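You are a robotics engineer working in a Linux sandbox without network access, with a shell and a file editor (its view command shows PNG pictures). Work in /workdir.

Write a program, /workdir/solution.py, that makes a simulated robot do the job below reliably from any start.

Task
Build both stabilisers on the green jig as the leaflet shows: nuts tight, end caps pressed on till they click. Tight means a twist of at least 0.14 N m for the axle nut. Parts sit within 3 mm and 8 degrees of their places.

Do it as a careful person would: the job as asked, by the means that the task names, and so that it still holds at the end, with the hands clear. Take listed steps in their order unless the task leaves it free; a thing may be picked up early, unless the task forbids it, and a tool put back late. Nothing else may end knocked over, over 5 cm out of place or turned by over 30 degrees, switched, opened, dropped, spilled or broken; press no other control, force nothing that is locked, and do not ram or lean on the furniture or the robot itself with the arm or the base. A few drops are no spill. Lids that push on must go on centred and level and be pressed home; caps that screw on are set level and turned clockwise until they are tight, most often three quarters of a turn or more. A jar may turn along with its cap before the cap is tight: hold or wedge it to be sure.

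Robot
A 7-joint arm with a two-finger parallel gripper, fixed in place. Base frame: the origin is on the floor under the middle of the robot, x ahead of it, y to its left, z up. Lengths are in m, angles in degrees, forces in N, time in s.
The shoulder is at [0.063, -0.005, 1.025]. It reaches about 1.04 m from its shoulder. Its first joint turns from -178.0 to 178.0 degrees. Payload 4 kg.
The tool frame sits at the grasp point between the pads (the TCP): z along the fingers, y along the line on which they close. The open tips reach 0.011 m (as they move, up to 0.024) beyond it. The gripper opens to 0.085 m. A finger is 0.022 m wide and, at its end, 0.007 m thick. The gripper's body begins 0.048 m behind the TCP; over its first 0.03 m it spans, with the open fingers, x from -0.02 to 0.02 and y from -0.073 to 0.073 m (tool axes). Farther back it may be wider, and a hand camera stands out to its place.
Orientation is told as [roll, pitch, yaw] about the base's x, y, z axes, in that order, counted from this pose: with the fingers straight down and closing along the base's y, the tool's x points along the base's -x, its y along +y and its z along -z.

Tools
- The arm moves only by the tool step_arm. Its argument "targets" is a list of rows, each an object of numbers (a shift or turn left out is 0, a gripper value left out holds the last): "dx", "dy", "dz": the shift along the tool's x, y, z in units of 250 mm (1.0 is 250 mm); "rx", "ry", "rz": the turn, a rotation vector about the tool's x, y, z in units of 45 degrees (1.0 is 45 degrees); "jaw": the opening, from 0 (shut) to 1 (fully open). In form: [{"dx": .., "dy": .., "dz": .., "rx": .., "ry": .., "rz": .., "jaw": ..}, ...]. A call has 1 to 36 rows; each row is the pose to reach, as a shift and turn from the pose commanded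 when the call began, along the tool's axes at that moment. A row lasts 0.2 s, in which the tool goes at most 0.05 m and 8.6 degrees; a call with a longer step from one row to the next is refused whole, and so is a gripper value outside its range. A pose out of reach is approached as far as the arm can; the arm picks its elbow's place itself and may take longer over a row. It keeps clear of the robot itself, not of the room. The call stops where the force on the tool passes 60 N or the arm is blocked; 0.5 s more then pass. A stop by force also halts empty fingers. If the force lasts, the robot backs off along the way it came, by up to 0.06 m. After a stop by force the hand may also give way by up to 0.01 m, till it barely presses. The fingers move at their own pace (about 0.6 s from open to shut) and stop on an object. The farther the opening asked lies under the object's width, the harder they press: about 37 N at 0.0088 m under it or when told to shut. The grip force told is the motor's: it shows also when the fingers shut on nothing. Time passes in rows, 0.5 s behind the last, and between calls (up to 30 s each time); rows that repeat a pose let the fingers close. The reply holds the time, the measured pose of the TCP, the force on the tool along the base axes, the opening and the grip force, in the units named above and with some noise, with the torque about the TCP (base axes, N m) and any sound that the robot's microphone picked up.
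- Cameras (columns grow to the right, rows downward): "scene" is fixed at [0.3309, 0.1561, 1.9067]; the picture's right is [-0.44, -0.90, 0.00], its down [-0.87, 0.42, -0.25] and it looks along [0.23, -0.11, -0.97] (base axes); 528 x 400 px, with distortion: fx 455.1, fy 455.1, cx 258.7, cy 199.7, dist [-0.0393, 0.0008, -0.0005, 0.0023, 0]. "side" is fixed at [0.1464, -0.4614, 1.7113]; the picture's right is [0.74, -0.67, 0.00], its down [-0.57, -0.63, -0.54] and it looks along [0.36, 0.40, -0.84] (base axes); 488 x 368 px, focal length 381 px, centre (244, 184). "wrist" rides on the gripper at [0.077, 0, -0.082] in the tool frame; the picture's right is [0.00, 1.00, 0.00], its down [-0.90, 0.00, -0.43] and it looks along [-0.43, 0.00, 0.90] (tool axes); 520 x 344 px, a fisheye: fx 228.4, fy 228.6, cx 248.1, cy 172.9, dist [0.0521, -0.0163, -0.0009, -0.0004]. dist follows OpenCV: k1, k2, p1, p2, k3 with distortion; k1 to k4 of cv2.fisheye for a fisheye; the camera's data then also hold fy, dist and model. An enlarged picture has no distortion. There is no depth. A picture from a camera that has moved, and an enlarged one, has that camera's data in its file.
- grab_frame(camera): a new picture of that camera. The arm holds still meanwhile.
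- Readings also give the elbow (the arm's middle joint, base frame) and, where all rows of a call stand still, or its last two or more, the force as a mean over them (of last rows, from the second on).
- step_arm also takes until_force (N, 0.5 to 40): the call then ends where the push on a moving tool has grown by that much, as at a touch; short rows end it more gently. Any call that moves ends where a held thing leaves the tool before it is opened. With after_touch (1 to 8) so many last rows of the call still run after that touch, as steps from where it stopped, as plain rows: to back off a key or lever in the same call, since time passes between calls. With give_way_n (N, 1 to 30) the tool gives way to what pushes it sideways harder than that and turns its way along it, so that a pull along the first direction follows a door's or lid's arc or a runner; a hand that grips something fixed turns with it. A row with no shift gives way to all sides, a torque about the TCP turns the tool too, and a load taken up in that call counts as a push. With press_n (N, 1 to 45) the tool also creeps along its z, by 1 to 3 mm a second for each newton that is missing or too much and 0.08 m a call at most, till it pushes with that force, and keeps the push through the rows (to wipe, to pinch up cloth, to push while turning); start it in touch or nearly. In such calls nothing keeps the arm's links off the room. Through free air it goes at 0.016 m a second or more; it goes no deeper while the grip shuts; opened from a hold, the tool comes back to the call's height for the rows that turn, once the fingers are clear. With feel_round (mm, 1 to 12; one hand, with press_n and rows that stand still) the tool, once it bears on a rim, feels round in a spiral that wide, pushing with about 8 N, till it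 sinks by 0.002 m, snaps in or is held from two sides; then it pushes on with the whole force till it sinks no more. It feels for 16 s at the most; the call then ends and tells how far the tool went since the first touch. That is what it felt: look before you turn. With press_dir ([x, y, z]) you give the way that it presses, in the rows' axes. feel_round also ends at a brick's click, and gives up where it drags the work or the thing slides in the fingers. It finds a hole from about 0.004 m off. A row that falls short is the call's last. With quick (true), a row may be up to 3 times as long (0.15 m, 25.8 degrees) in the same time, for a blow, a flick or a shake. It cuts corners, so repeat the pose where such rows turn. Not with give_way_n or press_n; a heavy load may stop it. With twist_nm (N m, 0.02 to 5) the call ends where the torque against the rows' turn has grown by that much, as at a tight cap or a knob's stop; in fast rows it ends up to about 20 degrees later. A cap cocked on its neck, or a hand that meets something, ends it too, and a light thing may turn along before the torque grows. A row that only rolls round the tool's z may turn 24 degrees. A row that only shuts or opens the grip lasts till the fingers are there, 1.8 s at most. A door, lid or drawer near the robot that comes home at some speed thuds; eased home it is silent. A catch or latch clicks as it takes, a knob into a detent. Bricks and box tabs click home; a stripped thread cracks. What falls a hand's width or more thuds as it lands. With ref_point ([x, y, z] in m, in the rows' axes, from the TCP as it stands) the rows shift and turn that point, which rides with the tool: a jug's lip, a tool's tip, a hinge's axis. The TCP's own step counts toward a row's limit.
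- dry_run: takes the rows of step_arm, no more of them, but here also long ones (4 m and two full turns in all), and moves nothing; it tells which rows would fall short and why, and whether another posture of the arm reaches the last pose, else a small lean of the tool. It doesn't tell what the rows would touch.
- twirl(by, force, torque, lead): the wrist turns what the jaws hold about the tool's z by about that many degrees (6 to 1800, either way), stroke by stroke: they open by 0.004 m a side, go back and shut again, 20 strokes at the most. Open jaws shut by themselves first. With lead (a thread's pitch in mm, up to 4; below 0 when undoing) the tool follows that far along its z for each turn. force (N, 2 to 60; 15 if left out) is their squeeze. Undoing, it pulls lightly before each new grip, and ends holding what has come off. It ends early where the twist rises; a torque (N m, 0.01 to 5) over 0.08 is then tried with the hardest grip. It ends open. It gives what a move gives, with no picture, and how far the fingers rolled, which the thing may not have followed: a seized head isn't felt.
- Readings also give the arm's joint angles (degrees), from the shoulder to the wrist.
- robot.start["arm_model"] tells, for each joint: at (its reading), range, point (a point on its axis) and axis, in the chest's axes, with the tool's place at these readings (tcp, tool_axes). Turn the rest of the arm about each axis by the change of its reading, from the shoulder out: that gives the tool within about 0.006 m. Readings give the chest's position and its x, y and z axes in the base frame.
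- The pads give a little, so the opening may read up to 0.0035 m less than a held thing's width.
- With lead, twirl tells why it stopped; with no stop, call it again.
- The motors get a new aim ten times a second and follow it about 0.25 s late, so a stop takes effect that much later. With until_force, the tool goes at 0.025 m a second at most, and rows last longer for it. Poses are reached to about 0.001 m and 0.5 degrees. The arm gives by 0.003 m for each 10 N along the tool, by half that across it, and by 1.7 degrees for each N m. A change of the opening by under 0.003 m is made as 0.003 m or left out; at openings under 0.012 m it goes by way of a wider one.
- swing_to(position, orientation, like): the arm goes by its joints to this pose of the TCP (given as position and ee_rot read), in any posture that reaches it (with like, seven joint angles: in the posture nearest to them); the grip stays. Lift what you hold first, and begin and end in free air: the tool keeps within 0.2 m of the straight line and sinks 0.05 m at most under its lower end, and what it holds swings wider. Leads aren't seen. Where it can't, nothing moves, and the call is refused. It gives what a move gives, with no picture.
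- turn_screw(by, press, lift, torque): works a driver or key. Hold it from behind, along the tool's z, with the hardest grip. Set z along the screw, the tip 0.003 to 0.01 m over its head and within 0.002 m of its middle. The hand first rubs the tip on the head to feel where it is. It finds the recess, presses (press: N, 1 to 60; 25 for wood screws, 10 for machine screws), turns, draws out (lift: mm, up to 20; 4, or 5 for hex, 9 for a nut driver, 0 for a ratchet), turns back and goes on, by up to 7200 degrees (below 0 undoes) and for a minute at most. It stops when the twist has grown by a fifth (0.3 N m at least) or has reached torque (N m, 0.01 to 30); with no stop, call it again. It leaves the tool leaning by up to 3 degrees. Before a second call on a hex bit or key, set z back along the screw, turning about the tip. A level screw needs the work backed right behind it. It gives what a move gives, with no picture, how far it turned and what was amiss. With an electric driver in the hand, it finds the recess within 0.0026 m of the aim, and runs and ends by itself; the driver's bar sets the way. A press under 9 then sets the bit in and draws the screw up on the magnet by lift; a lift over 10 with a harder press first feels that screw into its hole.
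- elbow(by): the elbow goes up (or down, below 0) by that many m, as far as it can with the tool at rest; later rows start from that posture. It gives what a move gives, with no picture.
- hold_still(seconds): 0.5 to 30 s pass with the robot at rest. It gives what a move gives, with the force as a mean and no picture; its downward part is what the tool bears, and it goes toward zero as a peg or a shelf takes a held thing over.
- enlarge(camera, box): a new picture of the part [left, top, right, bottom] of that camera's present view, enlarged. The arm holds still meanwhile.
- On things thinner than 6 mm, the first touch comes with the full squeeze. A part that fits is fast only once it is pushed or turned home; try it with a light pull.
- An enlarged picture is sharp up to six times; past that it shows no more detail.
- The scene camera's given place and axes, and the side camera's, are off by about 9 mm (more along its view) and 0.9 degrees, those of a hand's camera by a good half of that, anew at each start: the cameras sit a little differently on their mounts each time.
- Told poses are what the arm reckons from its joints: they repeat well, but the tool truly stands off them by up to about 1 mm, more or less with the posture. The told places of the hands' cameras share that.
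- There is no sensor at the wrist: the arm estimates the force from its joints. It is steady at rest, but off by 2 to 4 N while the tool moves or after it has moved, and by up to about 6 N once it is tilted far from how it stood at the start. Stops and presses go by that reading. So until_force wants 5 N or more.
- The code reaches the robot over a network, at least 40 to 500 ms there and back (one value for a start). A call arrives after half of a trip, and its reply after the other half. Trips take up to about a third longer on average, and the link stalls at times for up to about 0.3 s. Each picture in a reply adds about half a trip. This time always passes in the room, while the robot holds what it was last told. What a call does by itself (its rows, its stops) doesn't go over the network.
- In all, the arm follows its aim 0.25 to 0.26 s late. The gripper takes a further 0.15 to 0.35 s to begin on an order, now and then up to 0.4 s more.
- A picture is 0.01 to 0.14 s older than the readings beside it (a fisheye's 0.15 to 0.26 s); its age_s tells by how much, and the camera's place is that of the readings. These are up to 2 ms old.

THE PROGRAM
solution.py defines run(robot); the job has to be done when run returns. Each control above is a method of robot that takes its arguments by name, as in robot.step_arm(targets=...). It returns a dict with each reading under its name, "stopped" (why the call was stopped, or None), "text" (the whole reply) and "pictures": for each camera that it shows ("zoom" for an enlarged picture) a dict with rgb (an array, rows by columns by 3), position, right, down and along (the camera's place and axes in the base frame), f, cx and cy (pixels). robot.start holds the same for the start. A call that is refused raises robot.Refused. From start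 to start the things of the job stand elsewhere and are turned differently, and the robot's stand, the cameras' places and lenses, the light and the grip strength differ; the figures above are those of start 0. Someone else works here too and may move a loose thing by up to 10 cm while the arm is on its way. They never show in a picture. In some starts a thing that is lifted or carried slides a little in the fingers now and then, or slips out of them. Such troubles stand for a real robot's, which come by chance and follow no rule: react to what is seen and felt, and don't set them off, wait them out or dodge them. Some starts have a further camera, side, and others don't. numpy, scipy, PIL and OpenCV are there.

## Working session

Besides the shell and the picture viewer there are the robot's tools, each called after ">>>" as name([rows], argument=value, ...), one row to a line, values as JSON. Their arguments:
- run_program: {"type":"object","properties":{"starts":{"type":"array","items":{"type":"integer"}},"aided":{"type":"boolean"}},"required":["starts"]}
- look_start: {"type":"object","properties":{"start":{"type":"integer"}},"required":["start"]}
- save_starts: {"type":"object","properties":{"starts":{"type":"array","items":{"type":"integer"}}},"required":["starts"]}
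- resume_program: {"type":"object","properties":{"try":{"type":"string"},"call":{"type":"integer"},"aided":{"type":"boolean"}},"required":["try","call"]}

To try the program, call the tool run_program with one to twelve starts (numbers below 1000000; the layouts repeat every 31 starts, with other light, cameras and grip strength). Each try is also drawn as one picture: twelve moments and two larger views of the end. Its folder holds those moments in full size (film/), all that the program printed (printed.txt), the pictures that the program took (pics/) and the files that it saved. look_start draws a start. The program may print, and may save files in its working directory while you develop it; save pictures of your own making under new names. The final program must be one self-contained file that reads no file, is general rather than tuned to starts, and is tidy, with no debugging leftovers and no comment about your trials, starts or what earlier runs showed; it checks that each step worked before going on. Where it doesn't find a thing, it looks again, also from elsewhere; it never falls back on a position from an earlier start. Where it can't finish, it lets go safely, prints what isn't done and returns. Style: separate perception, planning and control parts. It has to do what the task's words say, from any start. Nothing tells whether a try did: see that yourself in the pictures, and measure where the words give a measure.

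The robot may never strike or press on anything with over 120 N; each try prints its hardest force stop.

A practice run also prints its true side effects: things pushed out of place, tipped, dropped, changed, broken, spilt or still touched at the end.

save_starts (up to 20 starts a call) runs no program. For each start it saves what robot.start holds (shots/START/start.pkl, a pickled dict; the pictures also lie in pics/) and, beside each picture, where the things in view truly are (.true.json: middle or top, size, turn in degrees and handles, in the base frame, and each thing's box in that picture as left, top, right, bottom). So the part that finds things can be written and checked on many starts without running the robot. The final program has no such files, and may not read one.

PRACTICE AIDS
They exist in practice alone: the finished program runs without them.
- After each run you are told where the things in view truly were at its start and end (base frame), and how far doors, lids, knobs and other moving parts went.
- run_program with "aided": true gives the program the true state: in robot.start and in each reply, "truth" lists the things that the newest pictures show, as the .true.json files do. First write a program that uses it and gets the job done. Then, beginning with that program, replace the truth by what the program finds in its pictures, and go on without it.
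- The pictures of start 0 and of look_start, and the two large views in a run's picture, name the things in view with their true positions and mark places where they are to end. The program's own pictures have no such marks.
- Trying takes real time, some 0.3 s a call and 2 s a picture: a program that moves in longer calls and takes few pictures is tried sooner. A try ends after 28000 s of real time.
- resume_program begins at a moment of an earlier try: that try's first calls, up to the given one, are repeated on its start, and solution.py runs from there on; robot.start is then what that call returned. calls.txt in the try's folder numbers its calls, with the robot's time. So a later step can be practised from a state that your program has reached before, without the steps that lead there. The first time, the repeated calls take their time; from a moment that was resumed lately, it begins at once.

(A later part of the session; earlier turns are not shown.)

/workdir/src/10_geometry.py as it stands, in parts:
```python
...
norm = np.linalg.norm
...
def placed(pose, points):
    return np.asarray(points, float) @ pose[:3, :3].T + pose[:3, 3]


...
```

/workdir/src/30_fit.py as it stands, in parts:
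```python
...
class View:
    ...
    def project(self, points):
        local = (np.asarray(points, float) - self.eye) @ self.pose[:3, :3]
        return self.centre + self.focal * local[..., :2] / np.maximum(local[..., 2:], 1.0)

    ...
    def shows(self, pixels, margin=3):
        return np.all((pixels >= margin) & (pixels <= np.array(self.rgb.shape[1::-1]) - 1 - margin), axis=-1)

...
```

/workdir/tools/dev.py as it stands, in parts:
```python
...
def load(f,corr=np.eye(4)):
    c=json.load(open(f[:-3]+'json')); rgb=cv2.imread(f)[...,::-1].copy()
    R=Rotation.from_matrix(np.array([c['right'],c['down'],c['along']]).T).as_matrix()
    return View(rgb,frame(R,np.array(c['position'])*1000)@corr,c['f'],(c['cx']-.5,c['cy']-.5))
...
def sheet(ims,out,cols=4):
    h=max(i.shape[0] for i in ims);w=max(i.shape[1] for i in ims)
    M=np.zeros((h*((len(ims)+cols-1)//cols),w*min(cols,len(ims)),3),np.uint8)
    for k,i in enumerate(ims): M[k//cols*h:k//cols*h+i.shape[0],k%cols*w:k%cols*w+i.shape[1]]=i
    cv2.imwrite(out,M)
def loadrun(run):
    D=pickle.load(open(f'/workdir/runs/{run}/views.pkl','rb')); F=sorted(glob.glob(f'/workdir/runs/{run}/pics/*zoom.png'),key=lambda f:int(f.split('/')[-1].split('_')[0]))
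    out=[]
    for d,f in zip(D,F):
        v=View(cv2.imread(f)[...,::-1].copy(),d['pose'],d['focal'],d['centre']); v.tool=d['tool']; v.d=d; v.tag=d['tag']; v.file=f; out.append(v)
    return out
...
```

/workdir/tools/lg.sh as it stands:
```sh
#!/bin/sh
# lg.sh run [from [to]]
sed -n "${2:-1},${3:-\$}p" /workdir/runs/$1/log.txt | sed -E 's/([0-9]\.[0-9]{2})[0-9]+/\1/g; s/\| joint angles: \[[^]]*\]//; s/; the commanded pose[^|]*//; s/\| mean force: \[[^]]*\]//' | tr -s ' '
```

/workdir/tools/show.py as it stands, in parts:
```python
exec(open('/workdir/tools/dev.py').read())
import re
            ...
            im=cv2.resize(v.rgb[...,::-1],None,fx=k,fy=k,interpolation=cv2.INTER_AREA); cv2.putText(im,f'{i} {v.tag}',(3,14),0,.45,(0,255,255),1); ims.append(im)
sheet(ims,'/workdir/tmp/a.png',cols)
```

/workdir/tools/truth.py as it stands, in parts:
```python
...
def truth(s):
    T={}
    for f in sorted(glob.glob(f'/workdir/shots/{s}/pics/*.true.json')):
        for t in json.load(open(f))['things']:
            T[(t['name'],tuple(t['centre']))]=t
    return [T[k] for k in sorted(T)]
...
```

>>> run_program(starts=[31,32,33,36,37,38,41,44,45,46,49], aided=true)

```text
start 31: the program ran to its end; ended at 58 s after 54 calls; force stops 0; side effects: none; picture: runs/011_start31/film.png
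truly, at the start (base frame, m): stabiliser jig middle [0.665, 0.07, 0.818], turned -90.0 degrees; axle bolt middle [0.612, 0.305, 0.796], turned -22.0 degrees; brass bush middle [0.553, 0.413, 0.771], turned -93.0 degrees; stabiliser wheel middle [0.554, 0.526, 0.77], turned -173.0 degrees; wide washer middle [0.6, 0.358, 0.762], turned -93.0 degrees; wide washer middle [0.55, 0.361, 0.762], turned -93.0 degrees; spacer middle [0.426, 0.255, 0.746], turned 11.0 degrees; cranked bracket middle [0.554, 0.266, 0.796], turned -93.0 degrees; axle bolt middle [0.437, -0.128, 0.784], turned 107.0 degrees; brass bush middle [0.547, -0.271, 0.771], turned -90.0 degrees; stabiliser wheel middle [0.488, -0.437, 0.769], turned 63.0 degrees; wide washer middle [0.597, -0.22, 0.762], turned -90.0 degrees; wide washer middle [0.547, -0.219, 0.762], turned -90.0 degrees; spacer middle [0.559, -0.168, 0.758], turned -86.0 degrees; cranked bracket middle [0.557, -0.124, 0.796], turned -90.0 degrees; axle nut middle [0.469, 0.2, 0.745], turned 56.0 degrees
truly, at the end (base frame, m): stabiliser jig middle [0.665, 0.07, 0.818], turned -90.0 degrees; axle bolt middle [0.612, 0.305, 0.796], turned -22.0 degrees; brass bush middle [0.553, 0.413, 0.771], turned -93.0 degrees; stabiliser wheel middle [0.554, 0.526, 0.77], turned -173.0 degrees; wide washer middle [0.6, 0.358, 0.762], turned -93.0 degrees; wide washer middle [0.55, 0.361, 0.762], turned -93.0 degrees; spacer middle [0.426, 0.255, 0.746], turned 11.0 degrees; cranked bracket middle [0.554, 0.266, 0.796], turned -93.0 degrees; axle bolt middle [0.437, -0.128, 0.784], turned 107.0 degrees; brass bush middle [0.547, -0.271, 0.771], turned -90.0 degrees; stabiliser wheel middle [0.488, -0.437, 0.769], turned 63.0 degrees;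 wide washer middle [0.597, -0.22, 0.762], turned -90.0 degrees; wide washer middle [0.547, -0.219, 0.762], turned -90.0 degrees; spacer middle [0.559, -0.168, 0.758], turned -86.0 degrees; cranked bracket middle [0.557, -0.124, 0.796], turned -90.0 degrees; axle nut middle [0.469, 0.2, 0.745], turned 56.0 degrees

start 32: the program ran to its end; ended at 52 s after 51 calls; force stops 0; side effects: none; picture: runs/011_start32/film.png
truly, at the start (base frame, m): stabiliser jig middle [0.35, 0.449, 0.818], turned -45.0 degrees; axle bolt middle [-0.041, 0.545, 0.784], turned -173.0 degrees; brass bush middle [0.008, 0.625, 0.771], turned -33.0 degrees; stabiliser wheel middle [-0.139, 0.708, 0.768], turned 40.0 degrees; wide washer middle [0.079, 0.638, 0.762], turned -33.0 degrees; wide washer middle [0.051, 0.596, 0.762], turned -33.0 degrees; spacer middle [0.021, 0.404, 0.746], turned -24.0 degrees; cranked bracket middle [0.135, 0.551, 0.796], turned -33.0 degrees; axle bolt middle [0.391, 0.053, 0.784], turned -16.0 degrees; brass bush middle [0.511, 0.119, 0.771], turned -45.0 degrees; stabiliser wheel middle [0.618, -0.034, 0.766], turned -142.0 degrees; wide washer middle [0.509, 0.191, 0.762], turned -45.0 degrees; wide washer middle [0.474, 0.156, 0.762], turned -45.0 degrees; spacer middle [0.368, 0.126, 0.746], turned 33.0 degrees; cranked bracket middle [0.413, 0.229, 0.796], turned -45.0 degrees; axle nut middle [0.06, 0.499, 0.757], turned 147.0 degrees
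truly, at the end (base frame, m): stabiliser jig middle [0.35, 0.449, 0.818], turned -45.0 degrees; axle bolt middle [-0.041, 0.545, 0.784], turned -173.0 degrees; brass bush middle [0.008, 0.625, 0.771], turned -33.0 degrees; stabiliser wheel middle [-0.139, 0.708, 0.768], turned 40.0 degrees; wide washer middle [0.079, 0.638, 0.762], turned -33.0 degrees; wide washer middle [0.051, 0.596, 0.762], turned -33.0 degrees; spacer middle [0.021, 0.404, 0.746], turned -24.0 degrees; cranked bracket middle [0.135, 0.551, 0.796], turned -33.0 degrees; axle bolt middle [0.391, 0.053, 0.784], turned -16.0 degrees; brass bush middle [0.511, 0.119, 0.771], turned -45.0 degrees; stabiliser wheel middle [0.618, -0.034, 0.766], turned -142.0 degrees; wide washer middle [0.509, 0.191, 0.762], turned -45.0 degrees; wide washer middle [0.474, 0.156, 0.762], turned -45.0 degrees; spacer middle [0.368, 0.126, 0.746], turned 33.0 degrees; cranked bracket middle [0.413, 0.229, 0.796], turned -45.0 degrees; axle nut middle [0.06, 0.499, 0.757], turned 147.0 degrees

start 33: the program ran to its end; ended at 78 s after 51 calls; force stops 0; side effects: none; picture: runs/011_start33/film.png
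truly, at the start (base frame, m): stabiliser jig middle [0.35, 0.449, 0.818], turned -45.0 degrees; axle bolt middle [0.194, 0.346, 0.784], turned -164.0 degrees; brass bush middle [0.02, 0.61, 0.771], turned -45.0 degrees; stabiliser wheel middle [-0.115, 0.735, 0.766], turned -104.0 degrees; wide washer middle [0.092, 0.608, 0.762], turned -45.0 degrees; wide washer middle [0.057, 0.573, 0.762], turned -45.0 degrees; spacer middle [-0.112, 0.553, 0.746], turned 78.0 degrees; cranked bracket middle [0.13, 0.512, 0.796], turned -45.0 degrees; axle bolt middle [0.303, 0.242, 0.784], turned 80.0 degrees; brass bush middle [0.527, 0.13, 0.771], turned -43.0 degrees; stabiliser wheel middle [0.635, -0.018, 0.767], turned -14.0 degrees; wide washer middle [0.523, 0.202, 0.762], turned -43.0 degrees; wide washer middle [0.489, 0.165, 0.762], turned -43.0 degrees; spacer middle [0.467, 0.221, 0.758], turned -131.0 degrees; cranked bracket middle [0.425, 0.236, 0.796], turned -43.0 degrees; axle nut middle [0.035, 0.448, 0.745], turned -65.0 degrees
truly, at the end (base frame, m): stabiliser jig middle [0.35, 0.449, 0.818], turned -45.0 degrees; axle bolt middle [0.194, 0.346, 0.784], turned -164.0 degrees; brass bush middle [0.02, 0.61, 0.771], turned -45.0 degrees; stabiliser wheel middle [-0.115, 0.735, 0.766], turned -104.0 degrees; wide washer middle [0.092, 0.608, 0.762], turned -45.0 degrees; wide washer middle [0.057, 0.573, 0.762], turned -45.0 degrees; spacer middle [-0.112, 0.553, 0.746], turned 78.0 degrees; cranked bracket middle [0.13, 0.512, 0.796], turned -45.0 degrees; axle bolt middle [0.303, 0.242, 0.784], turned 80.0 degrees; brass bush middle [0.527, 0.13, 0.771], turned -43.0 degrees; stabiliser wheel middle [0.635, -0.018, 0.767], turned -14.0 degrees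; wide washer middle [0.523, 0.202, 0.762], turned -43.0 degrees; wide washer middle [0.489, 0.165, 0.762], turned -43.0 degrees; spacer middle [0.467, 0.221, 0.758], turned -131.0 degrees; cranked bracket middle [0.425, 0.236, 0.796], turned -43.0 degrees; axle nut middle [0.035, 0.448, 0.745], turned -65.0 degrees

start 36: the program ran to its end; ended at 70 s after 51 calls; force stops 0; side effects: none; picture: runs/011_start36/film.png
truly, at the start (base frame, m): stabiliser jig middle [0.456, 0.555, 0.818], turned -45.0 degrees; axle bolt middle [0.127, 0.863, 0.784], turned -51.0 degrees; brass bush middle [0.126, 0.716, 0.771], turned -45.0 degrees; stabiliser wheel middle [0.01, 0.789, 0.77], turned -148.0 degrees; wide washer middle [0.198, 0.714, 0.762], turned -45.0 degrees; wide washer middle [0.163, 0.679, 0.762], turned -45.0 degrees; spacer middle [0.236, 0.458, 0.746], turned 95.0 degrees; cranked bracket middle [0.236, 0.618, 0.796], turned -45.0 degrees; axle bolt middle [0.456, 0.219, 0.784], turned 55.0 degrees; brass bush middle [0.625, 0.238, 0.771], turned -43.0 degrees; stabiliser wheel middle [0.714, 0.11, 0.77], turned 176.0 degrees; wide washer middle [0.621, 0.31, 0.762], turned -43.0 degrees; wide washer middle [0.587, 0.273, 0.762], turned -43.0 degrees; spacer middle [0.501, 0.177, 0.746], turned -105.0 degrees; cranked bracket middle [0.523, 0.344, 0.796], turned -43.0 degrees; axle nut middle [0.105, 0.689, 0.757], turned -132.0 degrees
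truly, at the end (base frame, m): stabiliser jig middle [0.456, 0.555, 0.818], turned -45.0 degrees; axle bolt middle [0.127, 0.863, 0.784], turned -51.0 degrees; brass bush middle [0.126, 0.716, 0.771], turned -45.0 degrees; stabiliser wheel middle [0.01, 0.789, 0.77], turned -148.0 degrees; wide washer middle [0.198, 0.714, 0.762], turned -45.0 degrees; wide washer middle [0.163, 0.679, 0.762], turned -45.0 degrees; spacer middle [0.236, 0.458, 0.746], turned 95.0 degrees; cranked bracket middle [0.236, 0.618, 0.796], turned -45.0 degrees; axle bolt middle [0.456, 0.219, 0.784], turned 55.0 degrees; brass bush middle [0.625, 0.238, 0.771], turned -43.0 degrees; stabiliser wheel middle [0.714, 0.11, 0.77], turned 176.0 degrees; wide washer middle [0.621, 0.31, 0.762], turned -43.0 degrees; wide washer middle [0.587, 0.273, 0.762], turned -43.0 degrees; spacer middle [0.501, 0.177, 0.746], turned -105.0 degrees; cranked bracket middle [0.523, 0.344, 0.796], turned -43.0 degrees; axle nut middle [0.105, 0.689, 0.757], turned -132.0 degrees

start 37: the program ran to its end; ended at 79 s after 54 calls; force stops 0; side effects: none; picture: runs/011_start37/film.png
truly, at the start (base frame, m): stabiliser jig middle [0.715, 0.12, 0.818], turned -90.0 degrees; axle bolt middle [0.527, 0.215, 0.784], turned 165.0 degrees; brass bush middle [0.595, 0.467, 0.771], turned -90.0 degrees; stabiliser wheel middle [0.639, 0.641, 0.767], turned 82.0 degrees; wide washer middle [0.645, 0.415, 0.762], turned -90.0 degrees; wide washer middle [0.595, 0.415, 0.762], turned -90.0 degrees; spacer middle [0.796, 0.363, 0.746], turned 165.0 degrees; cranked bracket middle [0.604, 0.32, 0.796], turned -90.0 degrees; axle bolt middle [0.488, -0.113, 0.784], turned 134.0 degrees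; brass bush middle [0.613, -0.231, 0.771], turned -86.0 degrees; stabiliser wheel middle [0.598, -0.407, 0.767], turned 5.0 degrees; wide washer middle [0.66, -0.176, 0.762], turned -86.0 degrees; wide washer middle [0.61, -0.179, 0.762], turned -86.0 degrees; spacer middle [0.544, 0.171, 0.746], turned -171.0 degrees; cranked bracket middle [0.612, -0.084, 0.796], turned -86.0 degrees; axle nut middle [0.661, 0.361, 0.757], turned -32.0 degrees
truly, at the end (base frame, m): stabiliser jig middle [0.715, 0.12, 0.818], turned -90.0 degrees; axle bolt middle [0.527, 0.215, 0.784], turned 165.0 degrees; brass bush middle [0.595, 0.467, 0.771], turned -90.0 degrees; stabiliser wheel middle [0.639, 0.641, 0.767], turned 82.0 degrees; wide washer middle [0.645, 0.415, 0.762], turned -90.0 degrees; wide washer middle [0.595, 0.415, 0.762], turned -90.0 degrees; spacer middle [0.796, 0.363, 0.746], turned 165.0 degrees; cranked bracket middle [0.604, 0.32, 0.796], turned -90.0 degrees; axle bolt middle [0.488, -0.113, 0.784], turned 134.0 degrees; brass bush middle [0.613, -0.231, 0.771], turned -86.0 degrees; stabiliser wheel middle [0.598, -0.407, 0.767], turned 5.0 degrees; wide washer middle [0.66, -0.176, 0.762], turned -86.0 degrees; wide washer middle [0.61, -0.179, 0.762], turned -86.0 degrees; spacer middle [0.544, 0.171, 0.746], turned -171.0 degrees; cranked bracket middle [0.612, -0.084, 0.796], turned -86.0 degrees; axle nut middle [0.661, 0.361, 0.757], turned -32.0 degrees

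start 38: the program ran to its end; ended at 55 s after 51 calls; force stops 0; side effects: none; picture: runs/011_start38/film.png
truly, at the start (base frame, m): stabiliser jig middle [0.491, 0.52, 0.818], turned -45.0 degrees; axle bolt middle [0.028, 0.804, 0.784], turned 14.0 degrees; brass bush middle [0.168, 0.677, 0.771], turned -46.0 degrees; stabiliser wheel middle [0.107, 0.74, 0.77], turned -46.0 degrees; wide washer middle [0.24, 0.674, 0.762], turned -46.0 degrees; wide washer middle [0.204, 0.64, 0.762], turned -46.0 degrees; spacer middle [0.148, 0.536, 0.746], turned -136.0 degrees; cranked bracket middle [0.277, 0.578, 0.796], turned -46.0 degrees; axle bolt middle [0.616, 0.293, 0.796], turned 85.0 degrees; brass bush middle [0.66, 0.207, 0.771], turned -47.0 degrees; stabiliser wheel middle [0.771, 0.074, 0.767], turned 119.0 degrees; wide washer middle [0.661, 0.279, 0.762], turned -47.0 degrees; wide washer middle [0.625, 0.245, 0.762], turned -47.0 degrees; spacer middle [0.486, 0.209, 0.746], turned 168.0 degrees; cranked bracket middle [0.566, 0.32, 0.796], turned -47.0 degrees; axle nut middle [0.283, 0.689, 0.749], turned -134.0 degrees
truly, at the end (base frame, m): stabiliser jig middle [0.491, 0.52, 0.818], turned -45.0 degrees; axle bolt middle [0.028, 0.804, 0.784], turned 14.0 degrees; brass bush middle [0.168, 0.677, 0.771], turned -46.0 degrees; stabiliser wheel middle [0.107, 0.74, 0.77], turned -46.0 degrees; wide washer middle [0.24, 0.674, 0.762], turned -46.0 degrees; wide washer middle [0.204, 0.64, 0.762], turned -46.0 degrees; spacer middle [0.148, 0.536, 0.746], turned -136.0 degrees; cranked bracket middle [0.277, 0.578, 0.796], turned -46.0 degrees; axle bolt middle [0.616, 0.293, 0.796], turned 85.0 degrees; brass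 bush middle [0.66, 0.207, 0.771], turned -47.0 degrees; stabiliser wheel middle [0.771, 0.074, 0.767], turned 119.0 degrees; wide washer middle [0.661, 0.279, 0.762], turned -47.0 degrees; wide washer middle [0.625, 0.245, 0.762], turned -47.0 degrees; spacer middle [0.486, 0.209, 0.746], turned 168.0 degrees; cranked bracket middle [0.566, 0.32, 0.796], turned -47.0 degrees; axle nut middle [0.283, 0.689, 0.749], turned -134.0 degrees

start 41: the program ran to its end; ended at 61 s after 51 calls; force stops 0; side effects: none; picture: runs/011_start41/film.png
truly, at the start (base frame, m): stabiliser jig middle [0.491, 0.449, 0.818], turned -45.0 degrees; axle bolt middle [0.187, 0.436, 0.784], turned -33.0 degrees; brass bush middle [0.161, 0.61, 0.771], turned -45.0 degrees; stabiliser wheel middle [0.122, 0.707, 0.77], turned -119.0 degrees; wide washer middle [0.233, 0.608, 0.762], turned -45.0 degrees; wide washer middle [0.198, 0.573, 0.762], turned -45.0 degrees; spacer middle [-0.015, 0.628, 0.746], turned 93.0 degrees; cranked bracket middle [0.272, 0.512, 0.796], turned -45.0 degrees; axle bolt middle [0.68, 0.16, 0.796], turned -44.0 degrees; brass bush middle [0.65, 0.126, 0.771], turned -44.0 degrees; stabiliser wheel middle [0.741, 0.02, 0.77], turned -61.0 degrees; wide washer middle [0.648, 0.199, 0.762], turned -44.0 degrees; wide washer middle [0.613, 0.163, 0.762], turned -44.0 degrees; spacer middle [0.568, 0.074, 0.749], turned -43.0 degrees; cranked bracket middle [0.551, 0.236, 0.796], turned -44.0 degrees; axle nut middle [0.1, 0.573, 0.757], turned 142.0 degrees
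truly, at the end (base frame, m): stabiliser jig middle [0.491, 0.449, 0.818], turned -45.0 degrees; axle bolt middle [0.187, 0.436, 0.784], turned -33.0 degrees; brass bush middle [0.161, 0.61, 0.771], turned -45.0 degrees; stabiliser wheel middle [0.122, 0.707, 0.77], turned -119.0 degrees; wide washer middle [0.233, 0.608, 0.762], turned -45.0 degrees; wide washer middle [0.198, 0.573, 0.762], turned -45.0 degrees; spacer middle [-0.015, 0.628, 0.746], turned 93.0 degrees; cranked bracket middle [0.272, 0.512, 0.796], turned -45.0 degrees; axle bolt middle [0.68, 0.16, 0.796], turned -44.0 degrees; brass bush middle [0.65, 0.126, 0.771], turned -44.0 degrees; stabiliser wheel middle [0.741, 0.02, 0.77], turned -61.0 degrees; wide washer middle [0.648, 0.199, 0.762], turned -44.0 degrees; wide washer middle [0.613, 0.163, 0.762], turned -44.0 degrees; spacer middle [0.568, 0.074, 0.749], turned -43.0 degrees; cranked bracket middle [0.551, 0.236, 0.796], turned -44.0 degrees; axle nut middle [0.1, 0.573, 0.757], turned 142.0 degrees

start 44: the program ran to its end; ended at 54 s after 51 calls; force stops 0; side effects: none; picture: runs/011_start44/film.png
truly, at the start (base frame, m): stabiliser jig middle [0.456, 0.484, 0.818], turned -45.0 degrees; axle bolt middle [0.028, 0.549, 0.747], turned -78.0 degrees; brass bush middle [0.124, 0.651, 0.771], turned -48.0 degrees; stabiliser wheel middle [-0.009, 0.75, 0.769], turned 68.0 degrees; wide washer middle [0.196, 0.647, 0.762], turned -48.0 degrees; wide washer middle [0.159, 0.613, 0.762], turned -48.0 degrees; spacer middle [0.277, 0.414, 0.746], turned 176.0 degrees; cranked bracket middle [0.229, 0.549, 0.796], turned -48.0 degrees; axle bolt middle [0.414, 0.335, 0.784], turned 70.0 degrees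; brass bush middle [0.617, 0.154, 0.771], turned -45.0 degrees; stabiliser wheel middle [0.614, 0.02, 0.768], turned 61.0 degrees; wide washer middle [0.615, 0.226, 0.762], turned -45.0 degrees; wide washer middle [0.58, 0.191, 0.762], turned -45.0 degrees; spacer middle [0.472, 0.147, 0.746], turned -14.0 degrees; cranked bracket middle [0.519, 0.264, 0.796], turned -45.0 degrees; axle nut middle [0.071, 0.501, 0.745], turned 153.0 degrees
truly, at the end (base frame, m): stabiliser jig middle [0.456, 0.484, 0.818], turned -45.0 degrees; axle bolt middle [0.028, 0.549, 0.747], turned -78.0 degrees; brass bush middle [0.124, 0.651, 0.771], turned -48.0 degrees; stabiliser wheel middle [-0.009, 0.75, 0.769], turned 68.0 degrees; wide washer middle [0.196, 0.647, 0.762], turned -48.0 degrees; wide washer middle [0.159, 0.613, 0.762], turned -48.0 degrees; spacer middle [0.277, 0.414, 0.746], turned 176.0 degrees; cranked bracket middle [0.229, 0.549, 0.796], turned -48.0 degrees; axle bolt middle [0.414, 0.335, 0.784], turned 70.0 degrees; brass bush middle [0.617, 0.154, 0.771], turned -45.0 degrees; stabiliser wheel middle [0.614, 0.02, 0.768], turned 61.0 degrees; wide washer middle [0.615, 0.226, 0.762], turned -45.0 degrees; wide washer middle [0.58, 0.191, 0.762], turned -45.0 degrees; spacer middle [0.472, 0.147, 0.746], turned -14.0 degrees; cranked bracket middle [0.519, 0.264, 0.796], turned -45.0 degrees; axle nut middle [0.071, 0.501, 0.745], turned 153.0 degrees

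start 45: the program ran to its end; ended at 54 s after 51 calls; force stops 0; side effects: none; picture: runs/011_start45/film.png
truly, at the start (base frame, m): stabiliser jig middle [0.456, 0.555, 0.818], turned -45.0 degrees; axle bolt middle [0.045, 0.607, 0.784], turned 106.0 degrees; brass bush middle [0.117, 0.733, 0.771], turned -51.0 degrees; stabiliser wheel middle [-0.005, 0.734, 0.768], turned -56.0 degrees; wide washer middle [0.188, 0.724, 0.762], turned -51.0 degrees; wide washer middle [0.149, 0.693, 0.762], turned -51.0 degrees; spacer middle [0.248, 0.708, 0.749], turned -51.0 degrees; cranked bracket middle [0.216, 0.625, 0.796], turned -51.0 degrees; axle bolt middle [0.583, 0.202, 0.796], turned 73.0 degrees; brass bush middle [0.617, 0.225, 0.771], turned -45.0 degrees; stabiliser wheel middle [0.679, 0.163, 0.77], turned -45.0 degrees; wide washer middle [0.615, 0.297, 0.762], turned -45.0 degrees; wide washer middle [0.58, 0.262, 0.762], turned -45.0 degrees; spacer middle [0.563, 0.123, 0.746], turned -133.0 degrees; cranked bracket middle [0.519, 0.335, 0.796], turned -45.0 degrees; axle nut middle [0.109, 0.559, 0.745], turned 19.0 degrees
truly, at the end (base frame, m): stabiliser jig middle [0.456, 0.555, 0.818], turned -45.0 degrees; axle bolt middle [0.045, 0.607, 0.784], turned 106.0 degrees; brass bush middle [0.117, 0.733, 0.771], turned -51.0 degrees; stabiliser wheel middle [-0.005, 0.734, 0.768], turned -56.0 degrees; wide washer middle [0.188, 0.724, 0.762], turned -51.0 degrees; wide washer middle [0.149, 0.693, 0.762], turned -51.0 degrees; spacer middle [0.248, 0.708, 0.749], turned -51.0 degrees; cranked bracket middle [0.216, 0.625, 0.796], turned -51.0 degrees; axle bolt middle [0.583, 0.202, 0.796], turned 73.0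 degrees; brass bush middle [0.617, 0.225, 0.771], turned -45.0 degrees; stabiliser wheel middle [0.679, 0.163, 0.77], turned -45.0 degrees; wide washer middle [0.615, 0.297, 0.762], turned -45.0 degrees; wide washer middle [0.58, 0.262, 0.762], turned -45.0 degrees; spacer middle [0.563, 0.123, 0.746], turned -133.0 degrees; cranked bracket middle [0.519, 0.335, 0.796], turned -45.0 degrees; axle nut middle [0.109, 0.559, 0.745], turned 19.0 degrees

start 46: the program ran to its end; ended at 73 s after 51 calls; force stops 0; side effects: none; picture: runs/011_start46/film.png
truly, at the start (base frame, m): stabiliser jig middle [0.456, 0.484, 0.818], turned -45.0 degrees; axle bolt middle [0.168, 0.783, 0.77], turned 62.0 degrees; brass bush middle [0.129, 0.636, 0.771], turned -46.0 degrees; stabiliser wheel middle [0.017, 0.784, 0.766], turned 38.0 degrees; wide washer middle [0.201, 0.634, 0.762], turned -46.0 degrees; wide washer middle [0.165, 0.599, 0.762], turned -46.0 degrees; spacer middle [0.15, 0.446, 0.746], turned -22.0 degrees; cranked bracket middle [0.238, 0.537, 0.796], turned -46.0 degrees; axle bolt middle [0.451, 0.126, 0.784], turned 22.0 degrees; brass bush middle [0.619, 0.161, 0.771], turned -42.0 degrees; stabiliser wheel middle [0.684, 0.102, 0.77], turned -42.0 degrees; wide washer middle [0.613, 0.233, 0.762], turned -42.0 degrees; wide washer middle [0.58, 0.195, 0.762], turned -42.0 degrees; spacer middle [0.56, 0.081, 0.749], turned -42.0 degrees; cranked bracket middle [0.515, 0.266, 0.796], turned -42.0 degrees; axle nut middle [0.274, 0.335, 0.745], turned -71.0 degrees
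truly, at the end (base frame, m): stabiliser jig middle [0.456, 0.484, 0.818], turned -45.0 degrees; axle bolt middle [0.168, 0.783, 0.77], turned 62.0 degrees; brass bush middle [0.129, 0.636, 0.771], turned -46.0 degrees; stabiliser wheel middle [0.017, 0.784, 0.766], turned 38.0 degrees; wide washer middle [0.201, 0.634, 0.762], turned -46.0 degrees; wide washer middle [0.165, 0.599, 0.762], turned -46.0 degrees; spacer middle [0.15, 0.446, 0.746], turned -22.0 degrees; cranked bracket middle [0.238, 0.537, 0.796], turned -46.0 degrees; axle bolt middle [0.451, 0.126, 0.784], turned 22.0 degrees; brass bush middle [0.619, 0.161, 0.771], turned -42.0 degrees; stabiliser wheel middle [0.684, 0.102, 0.77], turned -42.0 degrees; wide washer middle [0.613, 0.233, 0.762], turned -42.0 degrees; wide washer middle [0.58, 0.195, 0.762], turned -42.0 degrees; spacer middle [0.56, 0.081, 0.749], turned -42.0 degrees; cranked bracket middle [0.515, 0.266, 0.796], turned -42.0 degrees; axle nut middle [0.274, 0.335, 0.745], turned -71.0 degrees

start 49: the program ran to its end; ended at 56 s after 51 calls; force stops 0; side effects: none; picture: runs/011_start49/film.png
truly, at the start (base frame, m): stabiliser jig middle [0.565, 0.12, 0.818], turned -90.0 degrees; axle bolt middle [0.384, 0.479, 0.796], turned -109.0 degrees; brass bush middle [0.445, 0.467, 0.771], turned -90.0 degrees; stabiliser wheel middle [0.419, 0.624, 0.77], turned 51.0 degrees; wide washer middle [0.495, 0.415, 0.762], turned -90.0 degrees; wide washer middle [0.445, 0.415, 0.762], turned -90.0 degrees; spacer middle [0.557, 0.605, 0.746], turned -70.0 degrees; cranked bracket middle [0.454, 0.32, 0.796], turned -90.0 degrees; axle bolt middle [0.399, -0.033, 0.784], turned -56.0 degrees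; brass bush middle [0.445, -0.227, 0.771], turned -90.0 degrees; stabiliser wheel middle [0.445, -0.315, 0.77], turned -90.0 degrees; wide washer middle [0.495, -0.175, 0.762], turned -90.0 degrees; wide washer middle [0.445, -0.175, 0.762], turned -90.0 degrees; spacer middle [0.476, -0.457, 0.746], turned 143.0 degrees; cranked bracket middle [0.454, -0.08, 0.796], turned -90.0 degrees; axle nut middle [0.548, 0.517, 0.745], turned -112.0 degrees
truly, at the end (base frame, m): stabiliser jig middle [0.565, 0.12, 0.818], turned -90.0 degrees; axle bolt middle [0.384, 0.479, 0.796], turned -109.0 degrees; brass bush middle [0.445, 0.467, 0.771], turned -90.0 degrees; stabiliser wheel middle [0.419, 0.624, 0.77], turned 51.0 degrees; wide washer middle [0.495, 0.415, 0.762], turned -90.0 degrees; wide washer middle [0.445, 0.415, 0.762], turned -90.0 degrees; spacer middle [0.557, 0.605, 0.746], turned -70.0 degrees; cranked bracket middle [0.454, 0.32, 0.796], turned -90.0 degrees; axle bolt middle [0.399, -0.033, 0.784], turned -56.0 degrees; brass bush middle [0.445, -0.227, 0.771], turned -90.0 degrees; stabiliser wheel middle [0.445, -0.315, 0.77], turned -90.0 degrees; wide washer middle [0.495, -0.175, 0.762], turned -90.0 degrees; wide washer middle [0.445, -0.175, 0.762], turned -90.0 degrees; spacer middle [0.476, -0.457, 0.746], turned 143.0 degrees; cranked bracket middle [0.454, -0.08, 0.796], turned -90.0 degrees; axle nut middle [0.548, 0.517, 0.745], turned -112.0 degrees
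```

```bash
cd /workdir; for r in runs/011_*; do echo -n "${r#runs/} "; tools/lg.sh ${r#runs/} | tr '\n' ' '; echo; done
```

```text
011_start31 [36] (8, np.float64(0.09)) [-0.48 0.01 -4.3 0.19 -0.17 0.23] [-1.22 -2.06 5.97 0. 0. -0.46] [666.58 69.84 762.04] [144.11 -0. 0.16] [69] 30.7 
011_start32 [34] (8, np.float64(0.05)) [-2.33 -0.41 -8.99 0.14 0.09 -0.35] [-3.05 -2.11 12.29 0. -0. 0.45] [350.47 449.13 761.58] [143.93 0. -0.03] [63] 28.1 
011_start33 [47] (8, np.float64(0.06)) [-0.36 -7.89 2.21 0.2 -0.5 -0.02] [ 0.97 9.4 4.67 0. -0. 0.1 ] [350.79 449.75 761.42] [144.17 0. -0.21] [84] 25.8 
011_start36 [39] (8, np.float64(0.11)) [-3.18 0.24 12.68 0.13 0.11 0.19] [-2.34 0.45 -7.23 0. -0. -0.27] [457.31 556.78 762.44] [144.09 0. 0.48] [69] 24.2 
011_start37 [45] (8, np.float64(0.08)) [ 1.16 2.3 -2.02 0.09 -0.39 -0.22] [-2.14 -3.11 3.03 0. 0. -0.14] [716.68 120.35 761.56] [144.04 0. 0.2 ] [78] 28.9 
011_start38 [30] (8, np.float64(0.08)) [ 3.42 -3.97 4.29 -0.15 -0.17 -0.2 ] [ 1.51 2.07 -0.68 -0. 0. 0.03] [491.51 520. 761.11] [143.84 0. -0.18] [64] 28.8 
011_start41 [35] (8, np.float64(0.10)) [-4.62 0.86 -1.94 0.71 -0.07 -0.24] [-4.06 4.25 5.57 0. 0. 0.29] [493.19 448.37 761.27] [143.68 0. 0.08] [66] 36.0 
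011_start44 [35] (8, np.float64(0.06)) [-4.66 -2.83 3.52 0.22 0.56 0.1 ] [-4.95 -0.26 7.61 0. 0. -0.39] [456.65 484.5 761.57] [143.91 0. -0.23] [68] 30.5 
011_start45 [36] (8, np.float64(0.06)) [ 2.75 -3.34 -3.72 -0.21 -0.05 0.14] [ 0.46 -0.3 7.24 -0. 0. -0.23] [456.13 555.51 762.2 ] [144.07 0. 0.46] [68] 24.0 
011_start46 [40] (8, np.float64(0.07)) [-0.87 -1.02 -6.2 0.33 0.05 0.12] [-0.03 0.63 11.21 0. -0. -0.16] [456.64 486.12 760.63] [144. 0. -0.09] [71] 24.7 
011_start49 [36] (8, np.float64(0.05)) [-5.39 -0.68 0.65 -0.22 0.05 0.4 ] [-4.7 -1.3 2.69 0. -0. -0.39] [566.46 120.53 761.38] [144.06 0. 0.16] [64] 18.6 
```

```bash
cd /workdir
cat >> tools/dev.py <<'E'
S11=(31,32,33,36,37,38,41,44,45,46,49)
def run011(s):
    r=f'011_start{s}'; L=lambda n:pickle.load(open(f'/workdir/runs/{r}/{n}.pkl','rb'))
    return [v for v in loadrun(r) if v.tag=='survey'],L('truth'),L('jig')
E
cat > tmp/t.py <<'E'
exec(open('/workdir/tools/dev.py').read())
ims=[]
for s in S11:
    V,T,J=run011(s); k=.75
    X,Y=np.meshgrid(np.arange(-650,650,1/k),np.arange(160,-330,-1/k)); P=placed(J,np.dstack([X,Y,0*X-12]))
    best=np.full(X.shape,1e9); im=np.zeros(X.shape+(3,),np.uint8)
    for v in V:
        px=v.project(P); ok=v.shows(px); d=norm(px-260,axis=-1); m=ok&(d<best)
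        im[m]=cv2.remap(v.rgb,px[...,0].astype('f4'),px[...,1].astype('f4'),cv2.INTER_LINEAR)[m]; best[m]=d[m]
    im=im[...,::-1].copy(); cv2.putText(im,str(s),(5,20),0,.7,(0,255,255),2); ims.append(im)
sheet(ims,'tmp/a.png',2)
E
python tmp/t.py
```

```text
(no output)
```

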